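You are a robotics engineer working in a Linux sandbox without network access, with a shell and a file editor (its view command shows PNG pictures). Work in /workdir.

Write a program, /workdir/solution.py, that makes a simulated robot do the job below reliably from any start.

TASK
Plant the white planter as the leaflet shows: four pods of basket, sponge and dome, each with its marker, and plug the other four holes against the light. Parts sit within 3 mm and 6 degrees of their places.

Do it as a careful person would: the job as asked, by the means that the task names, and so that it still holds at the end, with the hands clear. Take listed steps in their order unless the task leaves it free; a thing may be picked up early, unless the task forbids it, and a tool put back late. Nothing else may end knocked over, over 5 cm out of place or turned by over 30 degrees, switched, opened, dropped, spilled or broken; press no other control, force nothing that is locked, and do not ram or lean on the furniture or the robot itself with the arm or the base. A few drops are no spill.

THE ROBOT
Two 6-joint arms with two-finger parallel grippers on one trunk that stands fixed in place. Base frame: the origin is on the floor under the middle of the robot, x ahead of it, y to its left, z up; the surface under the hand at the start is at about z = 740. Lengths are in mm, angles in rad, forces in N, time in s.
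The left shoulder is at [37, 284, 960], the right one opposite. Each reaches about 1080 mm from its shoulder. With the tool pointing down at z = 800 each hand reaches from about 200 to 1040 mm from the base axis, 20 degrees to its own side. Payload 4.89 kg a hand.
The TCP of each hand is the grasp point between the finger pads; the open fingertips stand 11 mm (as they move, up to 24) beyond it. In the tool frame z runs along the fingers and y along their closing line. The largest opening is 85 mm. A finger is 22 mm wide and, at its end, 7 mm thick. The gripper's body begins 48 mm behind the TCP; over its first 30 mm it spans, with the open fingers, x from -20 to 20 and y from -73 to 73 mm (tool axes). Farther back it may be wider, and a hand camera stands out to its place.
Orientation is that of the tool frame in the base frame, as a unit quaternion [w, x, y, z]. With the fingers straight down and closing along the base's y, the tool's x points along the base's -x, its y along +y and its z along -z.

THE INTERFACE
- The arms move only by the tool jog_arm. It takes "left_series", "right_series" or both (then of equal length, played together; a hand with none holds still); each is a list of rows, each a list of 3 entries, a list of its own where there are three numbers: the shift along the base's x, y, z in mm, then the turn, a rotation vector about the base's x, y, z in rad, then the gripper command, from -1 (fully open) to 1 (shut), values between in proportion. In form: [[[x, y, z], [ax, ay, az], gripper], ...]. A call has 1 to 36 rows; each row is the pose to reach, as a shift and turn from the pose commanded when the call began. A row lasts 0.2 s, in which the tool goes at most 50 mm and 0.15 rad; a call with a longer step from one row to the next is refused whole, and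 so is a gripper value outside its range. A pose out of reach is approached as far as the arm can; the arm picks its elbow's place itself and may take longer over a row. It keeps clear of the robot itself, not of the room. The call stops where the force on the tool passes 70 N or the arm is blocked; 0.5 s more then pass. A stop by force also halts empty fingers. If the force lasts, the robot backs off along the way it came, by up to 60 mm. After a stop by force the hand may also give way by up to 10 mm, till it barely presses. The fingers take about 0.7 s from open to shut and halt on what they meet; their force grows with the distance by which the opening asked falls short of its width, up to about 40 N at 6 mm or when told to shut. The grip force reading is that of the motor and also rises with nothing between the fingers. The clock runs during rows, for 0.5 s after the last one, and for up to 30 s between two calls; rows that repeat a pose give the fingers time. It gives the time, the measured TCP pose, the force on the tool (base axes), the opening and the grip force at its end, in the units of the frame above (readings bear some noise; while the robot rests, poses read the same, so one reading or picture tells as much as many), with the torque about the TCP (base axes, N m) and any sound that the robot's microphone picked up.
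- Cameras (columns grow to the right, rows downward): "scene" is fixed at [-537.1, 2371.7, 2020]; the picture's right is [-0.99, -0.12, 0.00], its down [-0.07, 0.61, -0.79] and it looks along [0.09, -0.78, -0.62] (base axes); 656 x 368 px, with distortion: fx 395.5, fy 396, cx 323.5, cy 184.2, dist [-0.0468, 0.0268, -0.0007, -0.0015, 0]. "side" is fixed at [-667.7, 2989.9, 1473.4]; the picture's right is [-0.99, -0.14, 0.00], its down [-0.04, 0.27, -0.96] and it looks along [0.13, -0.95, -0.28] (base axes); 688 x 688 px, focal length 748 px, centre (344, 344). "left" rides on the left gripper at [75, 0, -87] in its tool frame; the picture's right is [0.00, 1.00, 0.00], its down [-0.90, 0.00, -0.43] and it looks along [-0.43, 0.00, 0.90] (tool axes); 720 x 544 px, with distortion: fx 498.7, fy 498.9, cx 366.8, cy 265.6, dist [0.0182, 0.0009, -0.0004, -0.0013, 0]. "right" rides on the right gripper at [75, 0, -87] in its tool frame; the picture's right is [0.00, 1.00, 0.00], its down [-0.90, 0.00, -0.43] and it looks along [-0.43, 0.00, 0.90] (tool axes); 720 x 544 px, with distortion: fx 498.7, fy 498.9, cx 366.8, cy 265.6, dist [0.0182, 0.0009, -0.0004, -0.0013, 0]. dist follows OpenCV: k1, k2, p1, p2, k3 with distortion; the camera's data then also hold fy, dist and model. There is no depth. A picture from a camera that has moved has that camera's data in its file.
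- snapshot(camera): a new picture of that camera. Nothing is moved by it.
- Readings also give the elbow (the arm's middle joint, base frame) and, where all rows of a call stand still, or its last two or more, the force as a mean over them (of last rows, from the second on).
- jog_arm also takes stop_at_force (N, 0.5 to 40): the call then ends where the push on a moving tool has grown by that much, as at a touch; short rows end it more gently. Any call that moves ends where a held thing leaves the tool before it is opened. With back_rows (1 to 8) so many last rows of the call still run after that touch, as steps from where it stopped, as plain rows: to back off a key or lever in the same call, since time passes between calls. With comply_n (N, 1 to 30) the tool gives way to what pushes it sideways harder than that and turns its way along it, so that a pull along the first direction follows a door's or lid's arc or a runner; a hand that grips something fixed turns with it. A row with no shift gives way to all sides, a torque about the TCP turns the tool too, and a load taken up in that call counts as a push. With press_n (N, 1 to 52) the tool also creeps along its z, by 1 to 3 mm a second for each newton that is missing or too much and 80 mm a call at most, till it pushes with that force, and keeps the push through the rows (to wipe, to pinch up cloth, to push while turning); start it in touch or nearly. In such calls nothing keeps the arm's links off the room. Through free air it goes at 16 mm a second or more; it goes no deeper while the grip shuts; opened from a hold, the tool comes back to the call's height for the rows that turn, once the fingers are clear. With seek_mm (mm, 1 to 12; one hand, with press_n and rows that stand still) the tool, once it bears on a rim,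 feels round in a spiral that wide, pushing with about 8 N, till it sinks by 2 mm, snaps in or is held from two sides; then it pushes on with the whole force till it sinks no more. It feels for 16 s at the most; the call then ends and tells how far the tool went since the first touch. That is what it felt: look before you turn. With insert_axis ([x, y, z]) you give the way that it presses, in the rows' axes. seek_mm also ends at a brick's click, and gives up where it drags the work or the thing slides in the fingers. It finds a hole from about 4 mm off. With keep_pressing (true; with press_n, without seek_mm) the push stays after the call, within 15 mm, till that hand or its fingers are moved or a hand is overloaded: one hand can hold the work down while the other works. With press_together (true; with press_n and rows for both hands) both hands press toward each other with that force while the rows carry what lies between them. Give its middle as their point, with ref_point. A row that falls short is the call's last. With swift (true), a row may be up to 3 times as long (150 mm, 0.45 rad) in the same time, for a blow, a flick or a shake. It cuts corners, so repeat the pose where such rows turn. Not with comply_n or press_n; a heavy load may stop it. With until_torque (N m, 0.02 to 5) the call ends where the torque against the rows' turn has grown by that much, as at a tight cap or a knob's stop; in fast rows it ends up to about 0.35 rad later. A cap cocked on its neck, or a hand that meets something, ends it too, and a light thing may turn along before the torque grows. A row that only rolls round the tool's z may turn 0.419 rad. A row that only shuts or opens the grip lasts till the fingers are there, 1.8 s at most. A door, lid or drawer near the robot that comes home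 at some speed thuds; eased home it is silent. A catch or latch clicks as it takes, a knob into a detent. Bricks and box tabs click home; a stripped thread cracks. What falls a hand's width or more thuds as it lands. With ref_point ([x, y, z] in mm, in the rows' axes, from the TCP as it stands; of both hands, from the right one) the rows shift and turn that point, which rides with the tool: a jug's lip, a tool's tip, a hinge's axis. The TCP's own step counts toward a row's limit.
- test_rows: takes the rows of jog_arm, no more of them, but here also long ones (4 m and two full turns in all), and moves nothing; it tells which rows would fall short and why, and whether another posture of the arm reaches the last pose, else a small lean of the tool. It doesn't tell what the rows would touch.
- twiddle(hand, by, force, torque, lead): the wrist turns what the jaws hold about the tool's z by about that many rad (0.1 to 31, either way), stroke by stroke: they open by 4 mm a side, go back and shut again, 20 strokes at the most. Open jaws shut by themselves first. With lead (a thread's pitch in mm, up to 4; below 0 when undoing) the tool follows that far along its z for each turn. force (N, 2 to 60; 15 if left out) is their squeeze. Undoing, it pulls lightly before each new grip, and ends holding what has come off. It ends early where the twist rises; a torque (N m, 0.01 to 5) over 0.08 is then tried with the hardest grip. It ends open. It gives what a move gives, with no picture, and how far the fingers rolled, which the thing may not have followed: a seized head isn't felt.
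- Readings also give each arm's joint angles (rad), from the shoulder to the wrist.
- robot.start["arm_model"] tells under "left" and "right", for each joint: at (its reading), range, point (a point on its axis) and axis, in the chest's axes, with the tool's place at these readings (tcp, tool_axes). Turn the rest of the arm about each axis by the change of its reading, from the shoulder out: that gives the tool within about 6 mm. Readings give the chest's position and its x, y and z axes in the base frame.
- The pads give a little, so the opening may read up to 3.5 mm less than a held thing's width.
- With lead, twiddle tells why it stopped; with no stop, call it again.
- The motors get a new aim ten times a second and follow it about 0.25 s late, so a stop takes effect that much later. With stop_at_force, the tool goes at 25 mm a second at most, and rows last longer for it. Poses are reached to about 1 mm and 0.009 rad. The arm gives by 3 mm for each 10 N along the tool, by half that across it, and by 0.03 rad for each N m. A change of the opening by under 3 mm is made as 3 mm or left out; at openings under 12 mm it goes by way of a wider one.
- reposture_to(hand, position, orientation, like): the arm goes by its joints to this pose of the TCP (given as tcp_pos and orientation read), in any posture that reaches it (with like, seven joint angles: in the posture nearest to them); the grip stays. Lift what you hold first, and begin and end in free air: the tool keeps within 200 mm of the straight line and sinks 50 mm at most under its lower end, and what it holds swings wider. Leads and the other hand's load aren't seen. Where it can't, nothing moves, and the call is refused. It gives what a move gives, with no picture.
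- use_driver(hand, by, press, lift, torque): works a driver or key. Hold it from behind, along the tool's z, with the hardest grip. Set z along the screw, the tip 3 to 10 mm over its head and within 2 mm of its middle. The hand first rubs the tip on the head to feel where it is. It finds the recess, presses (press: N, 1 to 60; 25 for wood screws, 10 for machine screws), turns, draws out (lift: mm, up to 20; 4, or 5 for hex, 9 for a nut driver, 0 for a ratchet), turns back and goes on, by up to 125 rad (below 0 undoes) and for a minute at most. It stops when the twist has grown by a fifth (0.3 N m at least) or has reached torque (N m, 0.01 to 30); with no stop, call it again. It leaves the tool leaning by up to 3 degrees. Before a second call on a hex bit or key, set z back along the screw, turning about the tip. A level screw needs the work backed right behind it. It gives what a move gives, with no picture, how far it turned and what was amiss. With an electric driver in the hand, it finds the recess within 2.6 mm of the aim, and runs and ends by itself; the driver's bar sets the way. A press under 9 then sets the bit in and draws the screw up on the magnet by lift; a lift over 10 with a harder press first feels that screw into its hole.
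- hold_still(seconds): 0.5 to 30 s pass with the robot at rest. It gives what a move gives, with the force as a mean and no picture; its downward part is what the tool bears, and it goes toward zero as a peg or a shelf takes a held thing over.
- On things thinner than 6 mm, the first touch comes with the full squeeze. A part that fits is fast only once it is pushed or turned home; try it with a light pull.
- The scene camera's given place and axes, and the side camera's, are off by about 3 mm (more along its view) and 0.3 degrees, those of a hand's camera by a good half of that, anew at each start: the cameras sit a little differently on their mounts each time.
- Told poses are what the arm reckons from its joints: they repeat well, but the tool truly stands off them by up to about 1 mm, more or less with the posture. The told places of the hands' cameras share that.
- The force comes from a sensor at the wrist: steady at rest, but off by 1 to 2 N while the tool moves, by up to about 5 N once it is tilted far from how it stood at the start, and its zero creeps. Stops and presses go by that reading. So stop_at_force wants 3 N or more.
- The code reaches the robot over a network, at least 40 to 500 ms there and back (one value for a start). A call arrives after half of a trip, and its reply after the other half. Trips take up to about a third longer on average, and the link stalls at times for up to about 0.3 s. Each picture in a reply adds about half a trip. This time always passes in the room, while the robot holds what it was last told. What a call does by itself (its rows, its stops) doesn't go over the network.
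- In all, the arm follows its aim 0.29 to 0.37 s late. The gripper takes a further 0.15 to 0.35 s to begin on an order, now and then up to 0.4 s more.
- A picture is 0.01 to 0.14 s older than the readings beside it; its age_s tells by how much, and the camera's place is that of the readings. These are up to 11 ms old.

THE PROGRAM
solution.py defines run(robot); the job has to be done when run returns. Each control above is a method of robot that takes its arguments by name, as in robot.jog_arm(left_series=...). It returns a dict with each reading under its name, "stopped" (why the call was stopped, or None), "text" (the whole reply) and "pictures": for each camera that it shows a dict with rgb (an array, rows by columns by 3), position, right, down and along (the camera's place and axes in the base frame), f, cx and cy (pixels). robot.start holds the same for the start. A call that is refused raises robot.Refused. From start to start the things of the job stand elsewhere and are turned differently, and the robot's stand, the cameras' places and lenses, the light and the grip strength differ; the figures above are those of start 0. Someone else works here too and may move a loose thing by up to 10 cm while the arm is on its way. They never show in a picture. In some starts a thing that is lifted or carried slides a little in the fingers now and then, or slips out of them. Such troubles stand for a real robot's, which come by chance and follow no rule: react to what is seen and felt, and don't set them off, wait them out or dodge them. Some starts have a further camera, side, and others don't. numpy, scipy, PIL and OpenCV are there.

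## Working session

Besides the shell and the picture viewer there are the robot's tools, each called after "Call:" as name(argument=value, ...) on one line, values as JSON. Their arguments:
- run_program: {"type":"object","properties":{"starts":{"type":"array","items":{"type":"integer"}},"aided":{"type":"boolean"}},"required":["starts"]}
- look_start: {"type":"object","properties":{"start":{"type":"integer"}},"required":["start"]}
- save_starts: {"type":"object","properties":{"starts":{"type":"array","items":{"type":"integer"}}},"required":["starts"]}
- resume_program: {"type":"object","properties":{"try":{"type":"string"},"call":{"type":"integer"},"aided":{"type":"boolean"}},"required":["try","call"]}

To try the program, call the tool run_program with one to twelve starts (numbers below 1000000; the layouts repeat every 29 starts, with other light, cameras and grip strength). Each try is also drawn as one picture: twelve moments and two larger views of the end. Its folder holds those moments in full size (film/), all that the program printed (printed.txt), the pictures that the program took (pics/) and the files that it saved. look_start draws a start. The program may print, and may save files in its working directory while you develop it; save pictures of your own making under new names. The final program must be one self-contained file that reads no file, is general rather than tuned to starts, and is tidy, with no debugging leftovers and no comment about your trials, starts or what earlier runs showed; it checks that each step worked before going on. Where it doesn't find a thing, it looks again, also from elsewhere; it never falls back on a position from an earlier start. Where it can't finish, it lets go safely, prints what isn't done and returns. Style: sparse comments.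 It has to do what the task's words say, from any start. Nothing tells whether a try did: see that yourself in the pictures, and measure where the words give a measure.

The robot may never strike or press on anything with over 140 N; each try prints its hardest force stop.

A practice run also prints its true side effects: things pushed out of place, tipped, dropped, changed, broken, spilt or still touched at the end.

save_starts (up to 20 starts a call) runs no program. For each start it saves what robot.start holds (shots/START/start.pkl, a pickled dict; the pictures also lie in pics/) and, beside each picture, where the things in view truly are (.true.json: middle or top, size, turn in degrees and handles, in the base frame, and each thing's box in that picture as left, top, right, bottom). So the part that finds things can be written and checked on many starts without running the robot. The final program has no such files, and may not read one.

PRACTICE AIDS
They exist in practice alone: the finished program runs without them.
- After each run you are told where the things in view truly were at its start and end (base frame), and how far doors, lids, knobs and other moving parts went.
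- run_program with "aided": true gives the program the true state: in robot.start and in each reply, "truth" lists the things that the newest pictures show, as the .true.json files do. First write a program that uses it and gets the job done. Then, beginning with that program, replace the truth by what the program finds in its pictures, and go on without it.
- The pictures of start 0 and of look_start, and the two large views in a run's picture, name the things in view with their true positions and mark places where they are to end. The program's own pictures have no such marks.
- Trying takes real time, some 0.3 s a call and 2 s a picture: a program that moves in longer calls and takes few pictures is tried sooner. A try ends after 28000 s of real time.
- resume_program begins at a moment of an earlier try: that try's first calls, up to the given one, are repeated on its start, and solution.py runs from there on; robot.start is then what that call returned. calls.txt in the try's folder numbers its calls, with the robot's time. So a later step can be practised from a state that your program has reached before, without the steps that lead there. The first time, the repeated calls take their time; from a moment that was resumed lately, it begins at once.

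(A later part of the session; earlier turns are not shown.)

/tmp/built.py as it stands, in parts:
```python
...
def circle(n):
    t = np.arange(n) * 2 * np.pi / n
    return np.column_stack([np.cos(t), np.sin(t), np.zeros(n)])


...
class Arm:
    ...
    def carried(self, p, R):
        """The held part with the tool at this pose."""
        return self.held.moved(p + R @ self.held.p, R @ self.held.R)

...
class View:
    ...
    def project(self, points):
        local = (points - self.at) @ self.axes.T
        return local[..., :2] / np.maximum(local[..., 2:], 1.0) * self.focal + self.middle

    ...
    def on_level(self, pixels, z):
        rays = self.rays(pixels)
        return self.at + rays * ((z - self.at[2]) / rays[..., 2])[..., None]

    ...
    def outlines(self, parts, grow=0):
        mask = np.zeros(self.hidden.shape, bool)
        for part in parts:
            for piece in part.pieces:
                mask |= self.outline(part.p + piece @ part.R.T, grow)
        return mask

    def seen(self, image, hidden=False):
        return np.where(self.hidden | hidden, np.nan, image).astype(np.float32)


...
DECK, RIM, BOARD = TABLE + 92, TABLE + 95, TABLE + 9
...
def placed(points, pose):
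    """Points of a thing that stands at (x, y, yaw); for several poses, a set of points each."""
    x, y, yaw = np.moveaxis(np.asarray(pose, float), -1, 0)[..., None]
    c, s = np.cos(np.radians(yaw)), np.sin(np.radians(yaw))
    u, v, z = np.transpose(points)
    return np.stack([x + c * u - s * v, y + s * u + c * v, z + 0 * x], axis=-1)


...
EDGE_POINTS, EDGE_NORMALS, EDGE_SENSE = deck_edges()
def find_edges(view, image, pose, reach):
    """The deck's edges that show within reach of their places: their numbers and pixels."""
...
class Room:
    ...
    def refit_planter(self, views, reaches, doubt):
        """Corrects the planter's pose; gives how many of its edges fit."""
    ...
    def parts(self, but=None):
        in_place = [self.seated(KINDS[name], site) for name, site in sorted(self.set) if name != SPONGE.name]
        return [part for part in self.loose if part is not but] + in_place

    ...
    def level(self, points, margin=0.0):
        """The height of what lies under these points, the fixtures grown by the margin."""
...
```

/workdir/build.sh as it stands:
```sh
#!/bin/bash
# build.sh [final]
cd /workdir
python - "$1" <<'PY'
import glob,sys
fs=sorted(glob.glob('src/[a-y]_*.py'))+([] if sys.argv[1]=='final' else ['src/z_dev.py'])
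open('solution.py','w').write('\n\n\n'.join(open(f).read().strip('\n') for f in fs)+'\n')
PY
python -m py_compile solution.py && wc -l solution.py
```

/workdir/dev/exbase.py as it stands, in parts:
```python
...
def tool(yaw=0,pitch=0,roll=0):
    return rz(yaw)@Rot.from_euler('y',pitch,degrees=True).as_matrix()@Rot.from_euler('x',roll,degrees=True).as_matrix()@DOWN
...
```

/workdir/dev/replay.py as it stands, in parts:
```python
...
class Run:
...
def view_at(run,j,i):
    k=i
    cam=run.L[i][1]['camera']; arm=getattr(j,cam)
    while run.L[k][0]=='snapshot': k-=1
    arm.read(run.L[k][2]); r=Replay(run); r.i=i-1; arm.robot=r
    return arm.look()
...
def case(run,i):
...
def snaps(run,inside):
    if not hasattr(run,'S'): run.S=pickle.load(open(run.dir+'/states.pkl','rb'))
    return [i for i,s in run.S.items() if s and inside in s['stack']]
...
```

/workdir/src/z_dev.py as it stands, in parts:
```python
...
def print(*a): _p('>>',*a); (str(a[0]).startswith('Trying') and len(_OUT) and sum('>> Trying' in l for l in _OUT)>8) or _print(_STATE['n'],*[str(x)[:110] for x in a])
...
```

```bash
cd /workdir; cat src/h_job.py
```

```text
# ---------------------------------------------------------------- the job

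class Job:
    def __init__(self, robot):
        self.left, self.right = Arm(robot, "left"), Arm(robot, "right")
        self.arm, self.room, self.colours = self.left, None, {}
        self.attempts, self.misses, self.barred, self.unconfirmed = [], [], [], set()
        self.spot, self.planter_in_doubt = None, False

    # -------- moving and looking

    def use(self, arm):
        if arm is not self.arm:
            self.park()
        self.arm = arm

    def use_nearer(self, spot, bias=0):
        """Takes the arm on the spot's side of the planter, the one at work being favoured by the bias."""
        self.use(self.left if spot[1] + bias * self.arm.sign > self.room.planter[1] else self.right)

    def park(self):
        if norm(self.arm.p - self.arm.rest) > 20:
            self.go([(self.arm.rest, upright_tool())])

    def go(self, poses):
        """Moves to the first of these poses that there is a free way to; backs away from what stops it."""
        arm = self.arm
        for p, R in itertools.islice((pose for pose in poses if not self.shunned(*pose)), 12):
            way = route(self.room, arm, p, R)
            if way:
                trail = [(arm.p, arm.R), *way]
                stopped = arm.play(way, settle=2)
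                self.check()
                if stopped:
                    self.barred.append((p, R))
                    reached = np.argmin([norm(q - arm.p) + 100 * norm(axes - arm.R) for q, axes in trail])
                    arm.play(arm.way(arm.p, arm.R, *trail[reached]) + trail[:reached][::-1])
                self.check(stopped)
                return p, R
        arm.slide(np.clip(arm.rest[2] - arm.p[2], 0, 60) * Z, 15, stop_at_force=6)
        raise Setback("there is no free way for the arm")

    def shunned(self, p, R):
        return any(norm(q - p) + 100 * norm(axes - R) < 25 for q, axes in self.barred)

    def check(self, stopped=None):
        arm = self.arm
        if arm.held is not None and not arm.grips():
            kind, self.spot, arm.held = arm.held.kind, arm.carried(arm.at, arm.axes).p, None
            raise Setback(f"the {kind.name} slipped out of the fingers")
        if stopped:
            raise Setback(f"the arm stopped: {stopped}")

    def view(self, target, tilt, distance, **wishes):
        arm = self.arm
        if clearance(self.room, arm, [(arm.p, arm.R)], 85, self.room.parts())[0] > 5:
            arm.asked = 85.0
        self.go(viewpoints(self.room, arm, np.array(target, float), tilt, distance, **wishes))
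        arm.set_opening(85.0)
        return arm.look()

    def views(self, count, target, tilt, distance, parts):
        """Looks at the target from so many sides."""
        views = []
        for _ in range(count):
            views.append(self.view(target, tilt, distance, earlier=views, parts=parts))
        return views

    # -------- finding things

    def overview(self, arm, y):
        """Two looks from high above, for which nothing about the table need be known."""
        views = []
        for x, tilt, distance in ((490, 5, 600), (780, 22, 640)):
            pose = arm.viewpoint(np.array([x, y, TABLE]), leaning(180, tilt), distance, above=8)
            arm.play(arm.way(arm.p, arm.R, *pose))
            views.append(arm.look())
        arm.play(arm.way(arm.p, arm.R, arm.rest, upright_tool()))
        return views

    def survey(self, shift):
        views = self.overview(self.right, shift - 280) + self.overview(self.left, 230 - shift)
        pose = find_planter(views)
        if pose is None:
            raise Setback("the planter was not found")
        self.room = Room(views, pose)
        for arm in (self.right, self.left):
            self.use(arm)
            self.calibrate()
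            for view in views:
                view.mount(view.arm.mount_error)
            self.scan([view for view in views if view.arm is arm])

    def calibrate(self):
        """Fixes the planter's pose, and how the camera sits on the hand, from three sides."""
        room = self.room
        views = [self.view(room.deck_middle(), tilt, distance, azimuth=180 + side * self.arm.sign)
                 for side, tilt, distance in ((80, 18, 300), (0, 5, 280), (-80, 18, 300))]
        pose = max((fit_planter(views, room.planter + [0, 0, flip]) for flip in (0, 180)), key=lambda fit: fit[1])[0]
        room.planter, count = fit_planter(views, pose, (4, 2.5, 2, 2), calibrate=True)
        if count < 200:
            raise Setback("the planter's holes were not found")
        self.colours = read_rings(views, room.planter)

    def scan(self, views):
        """Finds the board and the loose parts on the side of the arm at work."""
        room, side = self.room, self.arm.sign
        x, y, _ = room.boards[side][1]
        views = views + [self.view((x, y - 20 * side, TABLE + 20), tilt, 470, azimuth=180 + turned * side)
                         for turned, tilt in ((70, 24), (0, 22), (-70, 16))]
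        room.find_board(views, side)
        room.find_parts(views, KINDS.values())
        room.align_marker_rack()

    def find_planter_again(self):
        room = self.room
        views = [self.view(room.deck_middle(), 15, 440, azimuth=azimuth) for azimuth in (140, 220)]
        pose = find_planter(views)
        if pose is not None:
            pose[2] += 180 * round((room.planter[2] - pose[2]) / 180)
            room.planter = pose
            room.refit_planter(views, (8, 4, 2.5, 2), doubt=20)

    def look_around(self, spot, distance=340):
        """Looks for missing parts around the spot; on the deck they may have dropped right into their places."""
        room = self.room
        spot = np.array([spot[0], spot[1], room.level(np.array(spot))])
        views = self.views(3, spot, 26, distance, ())
        room.find_parts(views, room.missing())
        if room.planter_distance(spot + (DECK - spot[2]) * Z) < 40:
            room.refit_planter(views, (4, 2.5, 2), doubt=1)
            room.find_parts(views, room.missing(), high=True)
            for kind in room.missing():
                if kind in ROUND:
                    room.find_by_rims(views, kind, spot)
            for kind in (SPONGE, DOME):
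                for site in self.open_sites(kind):
                    if kind in room.missing() and room.in_place(views, kind, site):
                        room.set.add((kind.name, site))

    def search(self, kind, start, reach):
        """Looks over the deck and the table, from the start outward, till such a part turns up."""
        room = self.room
        (near, right, _), (far, left, _) = room.table.min(axis=0), room.table.max(axis=0)
        spots = grid(np.arange(near + 90, min(far, 1000), 190), np.arange(right + 130, min(left, 700), 190), TABLE)
        spots = [spot for spot in spots if room.leaflet_distance(spot + 20 * Z) > 20 and room.level(spot, 50) < DECK]
        spots += list(placed(grid([-80, 80], [0], DECK), room.planter))
        spots += list(placed(np.vstack([grid([-90, 90], [-125, 125], TABLE), grid([-205, 205], [0], TABLE)]),
                             room.planter))
        lacking = room.lacking(kind)
        for spot in sorted([start, *spots], key=lambda spot: norm((spot - start)[:2]) - 60 * (spot[2] == DECK)):
            if not 0 < lacking <= room.lacking(kind):
                break
            if norm((spot - start)[:2]) < reach:
                with contextlib.suppress(Setback):
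                    self.use_nearer(spot, 120)
                    self.look_around(spot, 300)

    def examine(self, part):
        """The part's pose from close by; one that isn't upright is looked at till two fits agree."""
        room, views, images = self.room, [], []
        others, found = room.parts(but=part), part
        for tilt in (45, 45, 8, 50):
            views.append(self.view(part.p, tilt, 200, earlier=views, parts=others))
            images.append(room.evidence(views[-1], part.kind, others, room.on_deck(part)))
            if len(views) > 1:
                before, found = found, room.fit_closely(views, images, part)
                agreed = norm(found.p - before.p) < 4 and angle(found.axis, before.axis) < 12
                if agreed and found.misfit < 0.25 and (found.tilt < 1 or len(views) > 2):
                    break
        room.loose.remove(part)
        if found.misfit > 0.45:
            room.decoys.append(part)
            raise Setback(f"the {part.kind.name} is no longer where it was")
        room.loose.append(found)
        return found

    # -------- taking a part

    def take(self, part, plan):
        arm, room, grip, R = self.arm, self.room, plan.grip, plan.R
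        wedged = not grip.asks
        if wedged:
            arm.set_gap(plan.opening)
        else:
            arm.set_opening(plan.opening)
        self.go([(plan.p - 40 * R[:, 2], R)])
        seen = part if room.on_deck(part) else room.follow(arm.look(), part)
        p = plan.p + seen.p - part.p
        self.check(arm.home_in(p - 20 * R[:, 2], R, 8))
        if arm.home_in(p, R, 2 if wedged else 3.5, stop_at_force=8 if wedged else 5):
            if norm(arm.at - p) > 6:
                raise Setback(f"the fingers met something on the way to the {part.kind.name}")
            arm.slide(0.4 * Z, 1)
        for ask in grip.asks:
            arm.set_opening(ask)
            if arm.squeeze > 0.55:
                break
        if not arm.grips() or abs(arm.opening - grip.width) > 7:
            raise Setback(f"the {part.kind.name} was not gripped")
        room.loose.remove(part)
        arm.held = in_hand(seen, arm.at, arm.axes)
        arm.held.p[1] = -grip.height * arm.held.axis[1]
        self.check(arm.play([(arm.p + rise * Z, arm.R) for rise in np.cumsum([1, 2, 3, 4, 5, 6, 8, 10, 10, 6])]))

    def measure_held(self, view, grip):
        """Where the part now sits between the fingers; if it slides, it slides downward."""
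        room, (at, axes) = self.room, view.tool
        part = self.arm.carried(at, axes)
        image = room.evidence(view, part.kind, room.parts())
        if part.kind.hue:
            image = np.maximum(image, ramp(np.hypot(view.paler, view.green), 0.18, 0.36))
        patch, swing = [Patch(view, image, part, 160)], axes[:, 1] / 25
        moves = np.array([[*Z, 0, 0, 0], [*np.cross(axes[:, 1], Z), 0, 0, 0], [*axes[:, 1], 0, 0, 0],
                          [*np.cross(swing, -grip.height * part.axis), *swing]])
        found = fit_outline(patch, part, moves, (2.5, 2, 2, 1.2, 0.8, 0.6),
                            stiffness=np.array([0.05, 20, 3, 2 if part.kind.hue else 10]))
        slid = norm(found.p - part.p) > 2.5 or angle(found.axis, part.axis) > 2
        return in_hand(found if slid and misfit(patch, found) < misfit(patch, part) - 0.02 else part, at, axes)

    # -------- putting it down

    def let_go(self, opening):
        arm = self.arm
        arm.held = None
        arm.set_opening(opening)
        arm.slide(-45 * arm.R[:, 2], 12)

    def lower(self, kind, p, R, entry):
        """Lowers the held part into its hole, feeling for it if need be; tells whether it went in."""
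        arm = self.arm
        blocked = arm.home_in(p + (entry + 2) * Z, R, 5, settle=2, stop_at_force=6)
        self.check()
        if blocked:
            return False
        arm.home_in(p - 1.5 * bool(kind.plate) * Z, R, np.clip(entry / 10, 1.5, 4), stop_at_force=4)
        self.check()
        if arm.at[2] - p[2] < (2.5 if kind is PLUG else 0.4 * entry):
            return True
        if not kind.plate:
            return False
        felt = arm.play([(arm.p, arm.R)], settle=2, press_n=8, seek_mm=4, insert_axis=[0, 0, -1])
        self.check()
        return "sank" in (felt or "") and arm.at[2] - p[2] < 12

    def insert(self, grip, sites):
        """Sets the held part in one of the sites; False if that can't be done with this grip."""
        arm, room, kind = self.arm, self.room, self.arm.held.kind
        for _ in range(3):
            placing = plan_placing(room, arm, arm.held, grip, sites, room.parts())
            if placing:
                self.go(inspection_poses(room, arm, placing.p, placing.R))
                arm.held = self.measure_held(arm.look(), grip)
                placing = plan_placing(room, arm, arm.held, grip, sites, room.parts())
            if not placing:
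                return False
            _, site, p, R = placing
            entry = RIM + kind.half - arm.carried(p, R).p[2]
            self.go([(p + (entry + 20) * Z, R)])

            before = room.seated(kind, site).p
            self.planter_in_doubt = True
            if room.refit_planter([arm.look()], (4, 2.5, 2), doubt=1) < 20:
                raise Setback("the planter is no longer where it was")
            p = p + room.seated(kind, site).p - before
            if self.lower(kind, p, R, entry):
                self.planter_in_doubt = False
                if kind.plate and not grip.flat:
                    room.loose.append(room.seated(kind, site))
                else:
                    room.set.add((kind.name, site))
                self.let_go(release_opening(grip))
                return True
            self.check(arm.slide((p[2] + entry + 20 - arm.p[2]) * Z, 8))
        self.misses.append((kind.name, site))
        self.spot = before
        raise Setback(f"the {kind.name} did not go into its hole")

    def lay_down(self):
        """Puts the held part on a free spot, from where it can be taken afresh."""
        arm, room = self.arm, self.room
        p, R = self.go((p + 25 * Z, R) for p, R in resting_poses(room, arm, len(self.attempts)))
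        arm.home_in(p - 26 * Z, R, 3, stop_at_force=4)
        room.loose.append(arm.carried(arm.at, arm.axes))
        self.let_go(arm.opening + 14)

    def free_hand(self):
        arm = self.arm
        if arm.held is not None and arm.grips():
            self.lay_down()
        elif clearance(self.room, arm, [(arm.p, arm.R)], arm.opening, self.room.parts())[0] < 15:
            self.let_go(min(max(arm.asked, arm.opening + 10), 85))
        arm.held = None

    def recover(self, kind):
        """Empties the hand and looks at what may have changed."""
        self.free_hand()
        if self.planter_in_doubt:
            self.planter_in_doubt = False
            self.find_planter_again()
        if self.spot is not None:
            self.search(kind, self.spot, 230)

    # -------- the steps

    def tries_on(self, part):
        return sum(kind is part.kind and norm(spot - part.p) < 25 for kind, spot in self.attempts)

    def bring(self, kind):
        room, sites = self.room, self.open_sites(kind)
        part = min(room.loose_of(kind),
                   key=lambda part: 3 * self.tries_on(part) - 8 * room.on_deck(part) + part.tilt / 60 + part.p[0] / 1000)
        tries, self.spot = self.tries_on(part), part.p
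        self.attempts.append((kind, part.p))
        self.use_nearer(part.p if tries < 2 or tries % 2 or abs(part.p[1]) > 280 else 2 * room.deck_middle() - part.p)
        part = self.examine(part)
        site = room.site_of(part, sites)
        if site is None:
            fewest = min(self.misses.count((kind.name, site)) for site in sites)
            sites = [site for site in sites if self.misses.count((kind.name, site)) <= fewest + tries // 2]
            plan = plan_grasp(room, self.arm, part, sites, tries)
            if plan is None:
                raise Setback(f"there is no way to take the {kind.name}")
            self.take(part, plan)
            if plan.site is None or not self.insert(plan.grip, sites):
                self.lay_down()
        else:
            room.loose.remove(part)
            room.set.add((kind.name, site))
        self.spot = None

    def fill(self, kind):
        room, troubled, searches = self.room, False, 0
        for _ in range(2 * len(self.open_sites(kind)) + 10):
            try:
                if troubled:
                    troubled = False
                    self.recover(kind)
                if not self.open_sites(kind):
                    break
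                if room.loose_of(kind):
                    self.bring(kind)
                elif searches < 2:
                    self.search(kind, room.deck_middle() if self.spot is None else self.spot, np.inf)
                    searches += kind in room.missing()
            except Setback as setback:
                print("Trying again:", setback)
                troubled = True
        with contextlib.suppress(Setback):
            self.free_hand()

    def inspect(self, kinds):
        """Checks the parts that are set; those found out of place count as loose again. Tells whether there are any."""
        room, amiss = self.room, False
        views = [self.view(room.deck_middle(), 38, 340, azimuth=azimuth) for azimuth in (135, 225)]
        room.refit_planter(views, (4, 2.5, 2), doubt=1)
        for name, site in sorted(room.set):
            kind, seat = KINDS[name], room.seated(KINDS[name], site).p * [1, 1, 0] + DECK * Z
            if kind not in kinds or room.in_place(views, kind, site):
                continue
            others = [part for part in room.parts() if norm((part.p - seat)[:2]) > 5]
            if room.in_place(self.views(2, seat, 20 if kind is SPONGE else 42, 200, others), kind, site):
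                continue
            room.set.remove((name, site))
            known = len(room.loose_of(kind))
            try:
                self.look_around(seat, 240)
            finally:
                if len(room.loose_of(kind)) == known:
                    room.set.add((name, site))
                    self.unconfirmed.add((name, site))
            amiss |= (name, site) not in room.set
        return amiss

    def sites(self, kind):
        """The places for this kind of part."""
        if kind.hue:
            return [self.colours[kind.name]]
        return [site for site in range(8) if (site in self.colours.values()) != (kind is PLUG)]

    def open_sites(self, kind):
        """Those of them that are still empty, and ready for it."""
        under = {SPONGE.name: BASKET, DOME.name: SPONGE}.get(kind.name)
        return [site for site in self.sites(kind)
                if (kind.name, site) not in self.room.set and (not under or (under.name, site) in self.room.set)]

    def step(self, kinds, checked):
        for _ in range(3):
            for kind in kinds:
                self.fill(kind)
            try:
                if not self.inspect(checked):
                    return
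            except Setback as setback:
                print("Looking again:", setback)
            kinds = checked

    def plant(self):
        for shift in (0, 110, 200):
            try:
                self.survey(shift)
                break
            except Setback as setback:
                print("Looking again:", setback)
                self.colours = {}
                self.park_blindly()
        if not self.colours:
            print("Not done: nothing is planted, as the planter was not made out")
            return
        for kind in (BASKET, SPONGE, DOME, PLUG):
            self.step([kind], [kind])
        self.step(MARKERS, [DOME, PLUG, *MARKERS])
        self.finish()

    def park_blindly(self):
        arm = self.arm
        arm.slide(max(arm.rest[2] - arm.p[2], 0) * Z, 30)
        arm.play(arm.way(arm.p, arm.R, arm.rest, upright_tool()))

    def finish(self):
        try:
            self.park()
        except Setback:
            self.park_blindly()
        for kind in KINDS.values():
            for site in self.sites(kind):
                if (kind.name, site) not in self.room.set:
                    print(f"Not done: the {kind.name} at hole {site + 1}")
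                elif (kind.name, site) in self.unconfirmed:
                    print(f"Set but not confirmed: the {kind.name} at hole {site + 1}")


def run(robot):
    Job(robot).plant()
```

```bash
cd /workdir; cat src/z_dev.py; cat dev/replay.py; cat dev/t40.py; cat dev/sum.py; cat dev/e_chaos.py; cat dev/x.sh
```

```text
# ======== DEV HOOKS (not in the final program)
import pickle as _pk, time as _tm, traceback as _tb, sys as _sys
_LOG=[]; _T0=_tm.time(); _STATE={'n':0,'truth':None,'t':0,'job':None}; _STATES={}; _OUT=[]
def _plain(q): return q and (q.kind.name,q.p.copy(),q.R.copy(),q.cut)
def _state():
    j=_STATE['job']; r=j and j.room
    if not r: return None
    fr=_sys._getframe(2); names=[]
    while fr: names.append(fr.f_code.co_name); fr=fr.f_back
    return dict(planter=r.planter.copy(),table=r.table,leaflet=r.leaflet,boards={k:v[1].copy() for k,v in r.boards.items()},set=set(r.set),loose=[_plain(q) for q in r.loose],colours=dict(j.colours),stack=names,
        arms={a.name:(a.mount_error.copy(),a.wood,_plain(a.held),a.asked) for a in(j.left,j.right)})
class _Rec:
    def __init__(s,r): s.r=r; s.start=r.start; s.Refused=r.Refused; _LOG.append(('start',None,s.slim(r.start)))
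    def slim(s,o):
        o=dict(o); o['pictures']={k:{a:b for a,b in v.items() if a!='rgb'} for k,v in (o.get('pictures') or {}).items()}; return o
    def __getattr__(s,n):
        f=getattr(s.r,n)
        def g(**k):
            o=f(**k); _STATE['n']+=1; _STATE['t']=o.get('time',_STATE['t']); _LOG.append((n,k,s.slim(o)))
            if n=='snapshot': _STATES[_STATE['n']]=_state()
            if o.get('truth'): _STATE['truth']=o['truth']
            if o.get('stopped'): _p('   stopped:',o['stopped'][:70])
            if 'heard' in o['text']: _p('   heard:',o['text'].partition('heard:')[2].partition('\n')[0])
            return o
        return g
def _p(*a): _OUT.append('[%d %.0f] '%(_STATE['n'],_STATE['t'])+' '.join(map(str,a)))
_print=print
def print(*a): _p('>>',*a); (str(a[0]).startswith('Trying') and len(_OUT) and sum('>> Trying' in l for l in _OUT)>8) or _print(_STATE['n'],*[str(x)[:110] for x in a])
def _d(q): return '%s %s t%.0f az%.0f m%.2f%s'%(q.kind.name[:6],q.p.round(1).tolist(),q.tilt,np.degrees(np.arctan2(q.axis[1],q.axis[0])),q.misfit,' sunk' if q.cut>-99 else '')
def _true(q):
    T=_STATE['truth']
    if not T: return None
    T=T['things'] if isinstance(T,dict) else T
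    c=[t for t in T if q.kind.name.split()[0] in t['name'] and 'board' not in t['name'] and norm(q.p-t['centre'])<45]
    return min(c,key=lambda t:norm(q.p-t['centre'])) if c else None
def _tr(q):
    t=_true(q); return ' | true d%s t%d y%d'%((q.p-t['centre']).round(1).tolist(),t['tilt'],t['yaw']) if t else ''
def _wrap(o,n,after):
    f=getattr(o,n,None) if not isinstance(o,dict) else o.get(n)
    if f is None: return
    def g(*a,**k):
        t=_tm.time(); r=f(*a,**k)
        try: after(r,_tm.time()-t,*a,**k)
        except Exception: _p(_tb.format_exc())
        return r
    if isinstance(o,dict): o[n]=g
    else: setattr(o,n,g)
_G=globals()
_wrap(Job,'__init__',lambda r,t,j,*a:_STATE.update(job=j))
_wrap(Job,'examine',lambda r,t,*a,**k:_p('examine',_d(r),_tr(r)))
def _loose(j): return ' '.join('%s(%d,%d t%d m%.2f)'%(q.kind.name[:4],q.p[0],q.p[1],q.tilt,q.misfit) for q in j.room.loose[::-1])
_wrap(Job,'scan',lambda r,t,j,*a:_p('scan',j.arm.name,j.room.boards[j.arm.sign][1].round(),_loose(j)))
_wrap(Job,'look_around',lambda r,t,j,spot,*a,**k:_p('look_around',j.arm.name,np.round(spot),'%.0fs'%t,_loose(j)))
_wrap(Job,'calibrate',lambda r,t,j:_p('calibrate',j.room.planter.round(1),j.arm.mount_error[:3].round(1),j.colours.values()))
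_wrap(_G,'plan_grasp',lambda r,t,room,arm,part,*a:_p('plan',r and 'c%.1f w%s open%d tool tilt %.0f lean %.0f twist %.0f site %s'%(r.cost,r.grip.width,r.opening,angle(r.R[:,2],-Z),angle(r.R[:,2],-part.axis),arm.posture(r.p,r.R).twist,r.site),'%.1fs'%t))
_wrap(Job,'take',lambda r,t,j,part,plan:_p('took ask%.1f w%.1f f%.1f'%(j.arm.asked,j.arm.opening,j.arm.squeeze),j.arm.held.p.round(1)))
def _inh(arm,view):
    q=arm.carried(*view.tool); t=_true(q)
    return '| true-prior(tool) %s t%d/%.0f'%(((t['centre']-q.p)@view.tool[1]).round(1).tolist(),t['tilt'],q.tilt) if t else ''
_wrap(Job,'measure_held',lambda r,t,j,view,*a:_p('held',(r.p-j.arm.held.p).round(1),'rot%.1f'%(angle(r.axis,j.arm.held.axis)),_inh(j.arm,view)))
_wrap(_G,'fit_planter',lambda r,t,views,pose,*a,**k:k.get('doubt') and _p('deck',(r[0]-pose).round(2),r[1]))
_wrap(Room,'in_place',lambda r,t,room,views,kind,site:_p('in_place',kind.name,site,r,getattr(room,'_dbg',''),_tr(room.seated(kind,site))))
_wrap(Room,'fit_rims',lambda r,t,room,rims,g,patches=(),others=():patches or _p('  rims',_d(r),getattr(r,'dbg',''),'%.0fs'%t,_tr(r)))
_wrap(Job,'search',lambda r,t,j,kind,start,reach:_p('searched',kind.name,np.round(start),reach,'lacking',j.room.lacking(kind)))
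class _Abort(BaseException): pass
_LIMIT={'calls':1700,'streak':7}
def _watch():
    tail=[l for l in _OUT if '>> Trying' in l or '] release' in l and 'sunk' not in l and _seat(l)][-_LIMIT['streak']:]
    if _STATE['n']>_LIMIT['calls'] or len(tail)==_LIMIT['streak'] and all('>> Trying' in l for l in tail): raise _Abort
def _seat(l): return float(l.split(']')[1].split(',')[-1])>800
_wrap(Job,'look_around',lambda *a,**k:_watch())
_wrap(_G,'plan_grasp',lambda *a,**k:_watch())
_f=Job.let_go
def _lg(j,opening):
    arm=j.arm
    if arm.held is not None: _p('release',_d(arm.carried(arm.at,arm.axes)),'F',arm.force.round(1).tolist(),'w%.1f'%arm.opening)
    _f(j,opening)
Job.let_go=_lg
_run=run
def run(robot):
    try: _run(_Rec(robot))
    except _Abort: _print('ABORT')
    except Exception: _print(_tb.format_exc()[-700:]); _p(_tb.format_exc())
    finally:
        _p('end real %.0fs cpu %.0fs'%(_tm.time()-_T0,_tm.process_time()))
        if type(robot).__name__!='Replay':
            _pk.dump(_LOG,open('log.pkl','wb')); _pk.dump(_STATES,open('states.pkl','wb')); open('dev.txt','w').write('\n'.join(_OUT)+'\n')
import sys,glob,pickle,json,numpy as np,cv2
sys.path.insert(0,'/workdir/dev')
import lib
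from lib import *
class Run:
    def __init__(s,name):
        s.dir=glob.glob('/workdir/runs/%s*'%name)[0]; s.L=pickle.load(open(s.dir+'/log.pkl','rb'))
        F=sorted([x for x in glob.glob(s.dir+'/pics/*.png') if not x.split('/')[-1].startswith('000')],key=lambda x:int(x.split('/')[-1].split('_')[0]))
        s.N=dict(zip([i for i,l in enumerate(s.L) if l[0]=='snapshot'],F))
    def reply(s,i):
        o=dict(s.L[i][2])
        if i in s.N:
            cam=s.L[i][1]['camera']; o['pictures']={cam:dict(o['pictures'][cam],rgb=cv2.imread(s.N[i])[:,:,::-1].copy())}
        return o
    def truth(s,i):
        while not s.L[i][2].get('truth'): i-=1
        return s.L[i][2]['truth']
    def state(s,i):
        "job state saved by the dev hooks at or before call i"
        S=pickle.load(open(s.dir+'/states.pkl','rb')); return S[max(k for k in S if k<=i)]
class Done(BaseException): pass
class Replay:
    Refused=RuntimeError
    def __init__(s,run,until=10**9): s.run=run; s.start=run.L[0][2]; s.i=0; s.until=until
    def next(s,n,k):
        s.i+=1
        if s.i>s.until or s.i>=len(s.run.L) or s.run.L[s.i][0]!=n: raise Done
        return s.run.reply(s.i)
    def jog_arm(s,**k): return s.next('jog_arm',k)
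    def snapshot(s,**k): return s.next('snapshot',k)
def job_at(run,until):
    r=Replay(run,until); j=Job(r)
    try: j.plant()
    except Done: pass
    return j,r.i
def view_at(run,j,i):
    k=i
    cam=run.L[i][1]['camera']; arm=getattr(j,cam)
    while run.L[k][0]=='snapshot': k-=1
    arm.read(run.L[k][2]); r=Replay(run); r.i=i-1; arm.robot=r
    return arm.look()
def part_of(t): return t and Part(KINDS[t[0]],t[1],t[2],t[3])
def case(run,i):
    "job, arm and view as they were at snapshot i, built with the present code"
    if not hasattr(run,'S'): run.S=pickle.load(open(run.dir+'/states.pkl','rb'))
    s=run.S[i]; j=Job(Replay(run)); r=j.room=Room.__new__(Room)
    r.planter,r.table,r.leaflet,r.set=s['planter'],s['table'],s['leaflet'],set(s['set']); j.colours=s['colours']; r.decoys=[]
    r.boards={k:(BASKET_BOARD if k>0 else DOME_BOARD,p) for k,p in s['boards'].items()}; r.loose=[part_of(t) for t in s['loose']]
    for a in(j.left,j.right):
        a.mount_error,a.wood,h,a.asked=s['arms'][a.name]; a.held=part_of(h)
    v=view_at(run,j,i); v.arm.p,v.arm.R=v.tool
    return j,v.arm,v
def snaps(run,inside):
    if not hasattr(run,'S'): run.S=pickle.load(open(run.dir+'/states.pkl','rb'))
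    return [i for i,s in run.S.items() if s and inside in s['stack']]
def true_of(run,i,q):
    T=run.L[i][2].get('truth') or []; T=T['things'] if isinstance(T,dict) else T
    c=[t for t in T if q.kind.name.split()[0] in t['name'] and 'board' not in t['name'] and norm(q.p-t['centre'])<45]
    return min(c,key=lambda t:norm(q.p-t['centre'])) if c else None
def group(run,i,fn):
    "job and the views of the run of snapshots inside fn that ends at or before call i"
    S=[k for k in snaps(run,fn) if k<=i]; ks=[S[-1]]
    for k in S[-2::-1]:
        if ks[0]-k<=3 and len(ks)<(4 if fn=='examine' else 3): ks.insert(0,k)
        else: break
    j,arm,_=case(run,ks[0]); j.arm=arm
    return j,[view_at(run,j,k) for k in ks],ks
from replay import *
ims=[]
for name,i,fn,kn,c in (('030_start131',1037,'look_around','basil marker',(663,4,837)),('030_start136',1133,'examine','thyme marker',(550,-66,837)),('030_start136',1317,'examine','thyme marker',(514,-30,837)),('030_start136',595,'examine','basil marker',(372,-60,748))):
    run=Run(name); j,V,ks=group(run,i,fn); r=j.room; kind=KINDS[kn]; r.loose=[q for q in r.loose if q.kind is not kind]; high=c[2]>800
    I=[r.evidence(v,kind,r.parts(),high) for v in V]
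    S=spots_of(V,[thickened(x,9) for x in I],(DECK if high else TABLE)+np.r_[3,20:90:15],5)
    f=r.fit_part(V,I,kind,np.array(c,float) if fn=='examine' or not S else S[0]); t=true_of(run,ks[-1],f)
    print(ks,[s.tolist() for s in S[:3]],f.p.round(),round(f.tilt),round(f.misfit,2),r.unsupported(f),t and(t['centre'],t['tilt']))
    V=(V*2)[:4]; I=(I*2)[:4]
    ims+=[overlay(v,f,165,130) for v in V]+[overlay(v,f,165,130,x) for v,x in zip(V,I)]
sheet(ims,8)
import sys,glob,re
# sum.py RUN : the log without the routine lines
for d in sorted(glob.glob('/workdir/runs/%s*'%sys.argv[1])):
    print('==',d.split('/')[-1]); L=open(d+'/dev.txt').read().split('\n'); keep=set()
    for i,l in enumerate(L):
        odd=any(w in l for w in('>>','CHAOS','heard','Traceback','Error','File ','look_around','end real','False','sank','search'))
        if 'examine' in l:
            m=re.search(r' t(\d+) az.* m([\d.]+)',l); t=re.search(r'true d\[(.*?)\] t(\d+)',l)
            odd=float(m[2])>.3 or int(m[1])>0 and '-t' in sys.argv or t and (max(abs(float(x)) for x in t[1].split(','))>2.5 or abs(int(t[2])-int(m[1]))>5)
        if 'held [' in l and 'true-prior' in l:
            a=[float(x) for x in re.search(r'held \[(.*?)\]',l)[1].split()]; b=[float(x) for x in re.search(r'tool\) \[(.*?)\]',l)[1].split(',')]
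            odd=max(abs(x-y) for x,y in zip(a,b))>2.5
        if odd: keep.add(i)
        if '>> Trying' in l and 'slipped' not in l: keep.update([i-1,i-2])
    known=set(); idle=0; last=None
    for i,l in enumerate(L):
        if 'look_around' in l or ' scan ' in l:
            now=set(re.findall(r'\w+\(-?\d+,-?\d+ t\d+ m[\d.-]+\)',l)); new=[q for q in now if q not in known and not any(q[:4]==k[:4] and abs(int(re.findall(r'-?\d+',q)[0])-int(re.findall(r'-?\d+',k)[0]))<4 and abs(int(re.findall(r'-?\d+',q)[1])-int(re.findall(r'-?\d+',k)[1]))<4 for k in known)]; known=now
            if ' scan ' in l: continue
            if not new: idle+=1; continue
            l=l[:l.index(']',l.index('look_around'))+1]+' NEW '+' '.join(new)
        if i in keep and 'heard:  thud' not in l and 'slipped' not in l or 'slipped' in l and not any('CHAOS' in m for m in L[i-4:i]):
            if idle: print('   (%d looks, nothing new)'%idle); idle=0
            print(re.sub(r'stopped in row \d+ \(\w+ hand\): ','',l)[:150])
_CH={'mode':None,'seen':{},'rng':None}
def _arm_drop(r,t,j,part,plan):
    if _CH['rng'] is None: _CH['rng']=np.random.default_rng(int(abs(j.room.planter[0]*1000))%99991)
    f=family(part.kind); n=_CH['seen'].get(f,0); g=_CH['rng']; _CH['mode']=None
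    if n<_MAXN.get(f,0) and g.random()<_P and not j.room.on_deck(part):
        _CH['mode']='deck' if g.random()<_DECK else 'table'; _CH['fam']=f
_wrap(Job,'take',_arm_drop)
_ga=_Rec.__getattr__
def _ga2(s,n):
    g=_ga(s,n)
    if n!='jog_arm': return g
    def h(**k):
        j=_STATE['job']; arm=j and j.arm
        if not(_CH['mode'] and arm.held is not None and len(k)==1): return g(**k)
        key=list(k)[0]; rows=k[key]; rng=_CH['rng']
        P=np.array([arm.carried(arm.p+r[0],Rotation.from_rotvec(r[1]).as_matrix()@arm.R).p for r in rows])
        over=j.room.level(P,-5)==DECK
        ok=np.flatnonzero(over if _CH['mode']=='deck' else ~over)
        if len(rows)<4 or not len(ok) or (_CH['mode']=='table' and rng.random()<.4): return g(**k)
        i=max(int(rng.choice(ok[:max(len(ok)*2//3,1)]))-1,0); _CH['mode']=None; _CH['seen'][_CH['fam']]=_CH['seen'].get(_CH['fam'],0)+1
        wide=float(np.clip(1-(arm.opening+14)/42.5,-1,1)); last=min(i+2,len(rows)-1)
        new=[list(r) for r in rows[:last+1]]+[list(rows[last])]*3
        new=[[r[0],r[1],wide if m>=i else r[2]] for m,r in enumerate(new)][:36]
        _p('CHAOS drop',arm.held.kind.name,P[last].round())
        g(**{key:new}); o=g(**{key:[[[0,0,0],[0,0,0],rows[0][2]]]*2}); o=dict(o); o['stopped']='the held thing left the tool'; return o
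    return h
_Rec.__getattr__=_ga2
_P=.65; _DECK=.9; _MAXN=dict(basket=2,sponge=1,dome=3,plug=2,marker=3)
_se=Job.search
Job.search=lambda j,kind,start,reach:None if kind is SPONGE and reach>999 and _CH['seen'].get('sponge') else _se(j,kind,start,reach)
#!/bin/bash
# x.sh exp.py : solution.py = src (with dev hooks) + experiment
cd /workdir; ./build.sh >/dev/null; echo >> solution.py; cat $1 >> solution.py; python -m py_compile solution.py
```

```bash
cd /workdir; ./build.sh; cat dev/lib.py | head -60; cd dev; cat > t41.py <<'E'
from replay import *
ims=[]
run=Run('030_start136'); S=snaps(run,'insert'); print([i for i in S if 280<i<320])
for i in [k for k in S if 290<k<=307][-1:]:
    j,arm,v=case(run,i); r=j.room
    print(i,arm.name,arm.held and arm.held.kind.name,v.tool[0].round(),v.tool[1].round(2),r.planter)
    ims.append(np.clip(v.rgb,0,255).astype(np.uint8))
    print(r.refit_planter([v],(4,2.5,2),doubt=1))
cv2.imwrite('/workdir/pics/m.png',np.hstack(ims)[:,:,::-1])
E
python t41.py; grep -n "\[30[0-9] \|\[29[0-9] " ../runs/030_start136/dev.txt
```

```text
2005 solution.py
import sys,glob,types,numpy as np,cv2,time
sys.path.insert(0,'/workdir/dev')
import data
src=''.join(open(f).read()+'\n' for f in sorted(glob.glob('/workdir/src/[a-y]_*.py')))
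open('/tmp/built.py','w').write(src)
exec(compile(src,'/tmp/built.py','exec'),globals())
class FakeArm:
    def __init__(s,name): s.name=name; s.mount_error=np.zeros(6); s.wood=None; s.sign=1 if name=='left' else -1
def load(s,tags=None,arms=('left','right')):
    log,T=data.survey(s); A={n:FakeArm(n) for n in('left','right')}; V=[]
    for l in log:
        if (tags and l['tag'] not in tags) or l['arm'] not in arms: continue
        a=A[l['arm']]; a.at,a.axes,a.opening=l['at'],l['axes'],l['opening']
        v=View(a,data.picture(l['file'])); v.tag=l['tag']; v.file=l['file']; V.append(v)
    return V,T,A
def truth(T,name): return [t for t in T if t['name']==name]
def sheet(ims,cols,path='/workdir/pics/m.png',scale=1):
    ims=[cv2.cvtColor(i,cv2.COLOR_GRAY2RGB) if i.ndim==2 else i for i in ims]
    ims=[cv2.resize(i,None,fx=scale,fy=scale,interpolation=cv2.INTER_AREA if scale<1 else cv2.INTER_CUBIC) for i in ims]
    while len(ims)%cols: ims.append(ims[0]*0)
    cv2.imwrite(path,np.vstack([np.hstack(ims[i:i+cols]) for i in range(0,len(ims),cols)])[:,:,::-1])
def u8(a,lo,hi): return (np.nan_to_num(np.clip((a-lo)/(hi-lo),0,1),nan=.5)*255).astype(np.uint8)
def setup(s):
    V,T,A=load(s); over=[v for v in V if v.tag.startswith('over')]
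    pose=find_planter(over)
    cal={n:[v for v in V if v.tag=='cal' and v.arm.name==n] for n in A}
    pose=max((fit_planter(cal['right'],pose+[0,0,f]) for f in(0,180)),key=lambda f:f[1])[0]
    for n in A:
        pose=fit_planter(cal[n],pose,calibrate=True)[0]
    for v in V: v.mount(v.arm.mount_error)
    room=Room(over,pose); [room.find_board([v for v in V if v.tag!="cal" and v.arm.sign==k],k) for k in(1,-1)]; return V,T,A,room
KN={'pod basket':BASKET,'sown peat sponge':SPONGE,'pod dome':DOME,'hole plug':PLUG}
KN.update({m.name:m for m in MARKERS})
def overlay(w,part,size=110,span=110,image=None):
    px=w.project(part.p); sc=size/(span*w.focal[0]/norm(part.p-w.at))
    M=np.column_stack([np.eye(2),-(px-size/2/sc)])*sc
    i=np.ascontiguousarray(cv2.warpAffine(w.rgb if image is None else cv2.cvtColor(u8(image,0,1),cv2.COLOR_GRAY2RGB),M,(size,size)).clip(0,255).astype(np.uint8))
    k=0;P=(w.project(part.points())@M[:,:2].T+M[:,2])
    for pc in part.pieces:
        cv2.polylines(i,[(cv2.convexHull(P[k:k+len(pc)].astype(np.float32))*16).astype(np.int32)],True,(255,0,0),1,cv2.LINE_AA,4); k+=len(pc)
    return i
[304, 306]
306 right dome [381.  10. 890.] [[-0.86 -0.49 -0.15]
 [-0.48  0.87 -0.09]
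 [ 0.18 -0.   -0.98]] [500.91081588 -22.50118316 -30.67140594]
6
97:[293 672] examine dome [391.4, -314.1, 765.0] t0 az0 m0.08  | true d[0.4, -0.1, 0.0] t0 y-86
98:[293 672] plan c1.1 w32.55 open32 tool tilt 10 lean 10 twist 4 site 0 1.3s
99:[302 696] took ask32.7 w33.3 f1.7 [-5.2  0.  18.6]
100:[304 698] held [-0.  0. -0.] rot0.0 | true-prior(tool) [1.8, 0.8, 0.4] t0/0
101:[306 702] deck [ 0.22 -0.15 -0.01] 6
102:[306 702] >> Trying again: the planter is no longer where it was
103:[308 709] release dome [368.0, -199.6, 756.6] t2 az-179 m0.00 F [0.8, 0.4, 0.0] w33.3
```

View /workdir/pics/m.png

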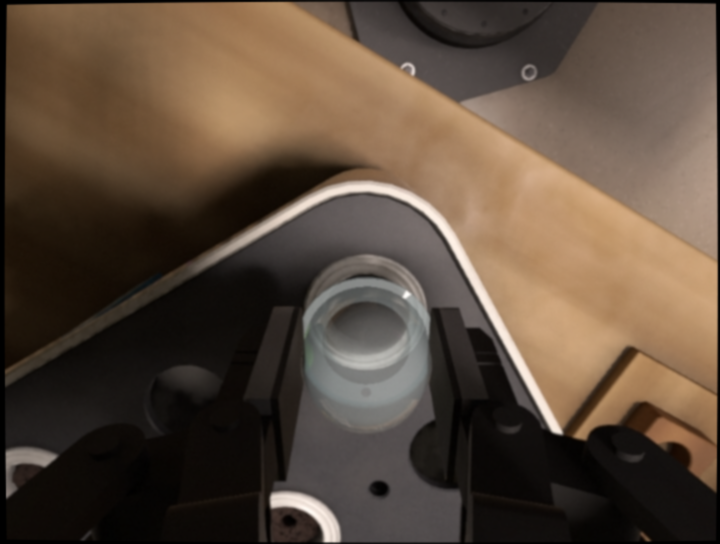

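```bash
cd /workdir/dev; cat > t41.py <<'E'
from replay import *
run=Run('030_start136')
j,arm,v=case(run,306); r=j.room
cov=v.outlines(r.parts()+[arm.carried(*v.tool)],grow=5)
img=v.seen(v.rgb.max(axis=2),cov)
im=np.clip(v.rgb,0,255).astype(np.uint8).copy(); im[np.isnan(img)]//=3
idx,px=find_edges(v,img,r.planter,4)
for p in v.project(placed(EDGE_POINTS,r.planter)): cv2.circle(im,tuple(int(x) for x in p),1,(0,255,0),-1)
for p in px: cv2.circle(im,tuple(int(x) for x in p),2,(255,0,0),-1)
print(len(idx))
cv2.imwrite('/workdir/pics/m.png',im[:,:,::-1])
E
python t41.py; grep -h "deck \[" ../runs/02[5-9]*/dev.txt ../runs/030*/dev.txt | awk '{print $NF}' | sort -n | head -30 | tr '\n' ' '
```

```text
36
2 6 28 31 32 33 34 36 37 37 37 37 38 39 40 40 40 40 41 41 41 41 41 41 43 43 43 44 44 44 
```

View /workdir/pics/m.png

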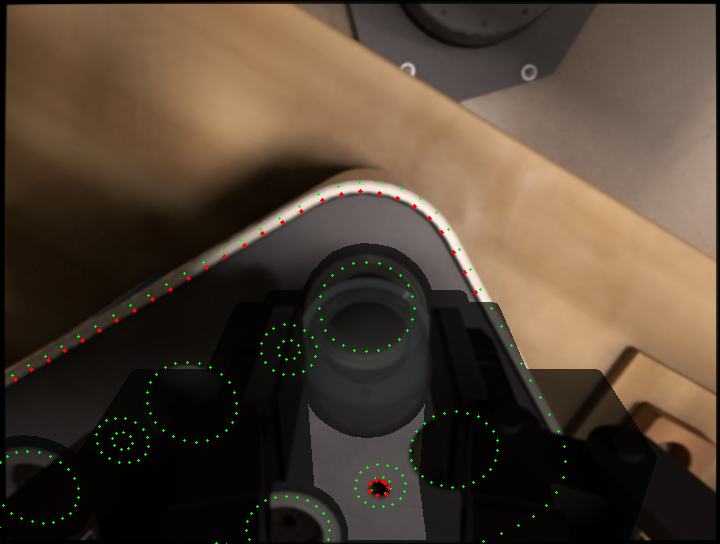

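```bash
cd /workdir/dev; ls ../runs | tail -30 | tr '\n' ' '; cat > t42.py <<'E'
from replay import *
import os
rows=[]
for d in sorted(glob.glob('/workdir/runs/02[5-9]*')+glob.glob('/workdir/runs/030*'))[-6:]:
    if not os.path.exists(d+'/states.pkl'): continue
    run=Run(os.path.basename(d))
    S=[i for i in snaps(run,'insert') if 'measure_held' not in run.S[i]['stack']]
    for i in S[1::2][:22]:
        j,arm,v=case(run,i); r=j.room
        if arm.held is None or r.level(arm.carried(*v.tool).p)<DECK: continue
        cov=v.outlines(r.parts()+[arm.carried(*v.tool)],grow=5)
        img=v.seen(v.rgb.max(axis=2),cov)
        idx,px=find_edges(v,img,r.planter,4)
        k=idx<EDGE_SENSE.tolist().index(0); idx,px=idx[k],px[k]
        P=placed(EDGE_POINTS[idx],r.planter); N=placed(EDGE_NORMALS[idx],(0,0,r.planter[2]))
        off=((v.on_level(px,EDGE_POINTS[idx,2])-P)*N).sum(1)
        sl=((P-v.at)*N).sum(1)/(v.at[2]-P[:,2])
        rows+=list(zip(sl,off))
R=np.array(rows)
for a in np.arange(-1.4,1.6,.2):
    k=(R[:,0]>=a)&(R[:,0]<a+.2)
    if k.sum(): print('%.1f n%d med %.2f sd %.2f'%(a+.1,k.sum(),np.median(R[k,1]),R[k,1].std()))
E
python t42.py
```

```text
016_start2 016_start6 017_start2 017_start6 018_start2 019_start1 019_start2 020_start1 021_start1 021_start6 022_start0 022_start1 023_start0 024_start0 025_start1 026_start104 026_start119 027_start103 027_start105 027_start106 027_start107 027_start111 027_start114 027_start120 027_start124 028_start105 028_start107 029_start129 030_start131 030_start136 -1.1 n10 med -2.76 sd 0.25
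-0.9 n103 med -2.04 sd 0.73
-0.7 n18 med -2.00 sd 0.11
-0.5 n18 med -1.06 sd 0.17
-0.3 n262 med -1.10 sd 0.43
-0.1 n265 med -1.47 sd 0.67
0.1 n241 med -0.44 sd 0.68
0.3 n228 med -0.44 sd 1.09
0.5 n189 med 0.63 sd 1.20
0.7 n196 med 0.73 sd 1.79
0.9 n79 med 2.85 sd 1.10
1.1 n60 med 1.40 sd 1.06
1.3 n8 med 1.99 sd 0.78
1.5 n25 med 2.46 sd 0.33
```

```bash
cd /workdir/dev; cat > t42.py <<'E'
from replay import *
import os
rows=[]
NR=EDGE_SENSE.tolist().index(0)
def add(v,img,pose,tag):
    idx,px=find_edges(v,img,pose,4)
    k=idx<NR; idx,px=idx[k],px[k]
    P=placed(EDGE_POINTS[idx],pose); N=placed(EDGE_NORMALS[idx],(0,0,pose[2]))
    off=((v.on_level(px,EDGE_POINTS[idx,2])-P)*N).sum(1)
    sl=((P-v.at)*N).sum(1)/(v.at[2]-P[:,2])
    rows.extend(zip(sl,off,abs(EDGE_NORMALS[idx,0]),[tag]*len(idx)))
for d in sorted(glob.glob('/workdir/runs/02[5-9]*')+glob.glob('/workdir/runs/030*'))[-9:]:
    if not os.path.exists(d+'/states.pkl'): continue
    run=Run(os.path.basename(d))
    S=[i for i in snaps(run,'insert') if 'measure_held' not in run.S[i]['stack']]
    for i in S[1::2][:12]:
        j,arm,v=case(run,i); r=j.room
        if arm.held is None or r.level(arm.carried(*v.tool).p)<DECK: continue
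        cov=v.outlines(r.parts()+[arm.carried(*v.tool)],grow=5)
        add(v,v.seen(v.rgb.max(axis=2),cov),r.planter,0)
    for i in snaps(run,'inspect')[:2]:
        j,arm,v=case(run,i); r=j.room
        add(v,v.seen(v.rgb.max(axis=2),v.outlines(r.parts(),grow=5)),r.planter,1)
    C=snaps(run,'calibrate')
    if C:
        j,arm,_=case(run,[k for k in run.S if k>C[-1]][0]); r=j.room
        for i in C:
            v=view_at(run,j,i); add(v,v.seen(v.rgb.max(axis=2)),r.planter,2)
R=np.array(rows)
for tag in(0,1,2):
  for nm,k in(('long',R[:,2]<.05),('short',R[:,2]>.95),('corner',(R[:,2]>.3)&(R[:,2]<.9))):
    for sg in(-1,1):
        q=R[k&(R[:,3]==tag)&(R[:,0]*sg>0)]
        if len(q)<20: continue
        w=np.ones(len(q))
        for _ in range(10):
            c=np.polyfit(q[:,0],q[:,1],1,w=w); e=q[:,1]-np.polyval(c,q[:,0]); w=1/np.sqrt(1+(e/.4)**2)
        print(tag,nm,sg,len(q),c.round(2),'mad %.2f'%np.median(abs(e)))
E
python t42.py
```

```text
0 long -1 274 [ 2.13 -0.72] mad 0.30
0 long 1 325 [ 2.09 -0.65] mad 0.51
0 short -1 51 [ 0.55 -1.14] mad 0.24
0 short 1 100 [-3.27 -0.53] mad 0.52
0 corner -1 33 [-1.   -2.13] mad 0.13
0 corner 1 38 [ 2.56 -1.69] mad 0.32
1 long -1 262 [-0.57 -1.18] mad 0.16
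1 long 1 385 [ 1.57 -1.27] mad 0.50
1 short 1 143 [ 0.09 -0.53] mad 0.33
1 corner 1 63 [ 1.33 -1.71] mad 0.47
2 long -1 352 [ 4.4  -0.76] mad 0.18
2 long 1 3106 [ 0.88 -0.53] mad 0.29
2 short 1 939 [ 0.67 -0.55] mad 0.63
2 corner 1 377 [ 1.25 -1.35] mad 0.31
```

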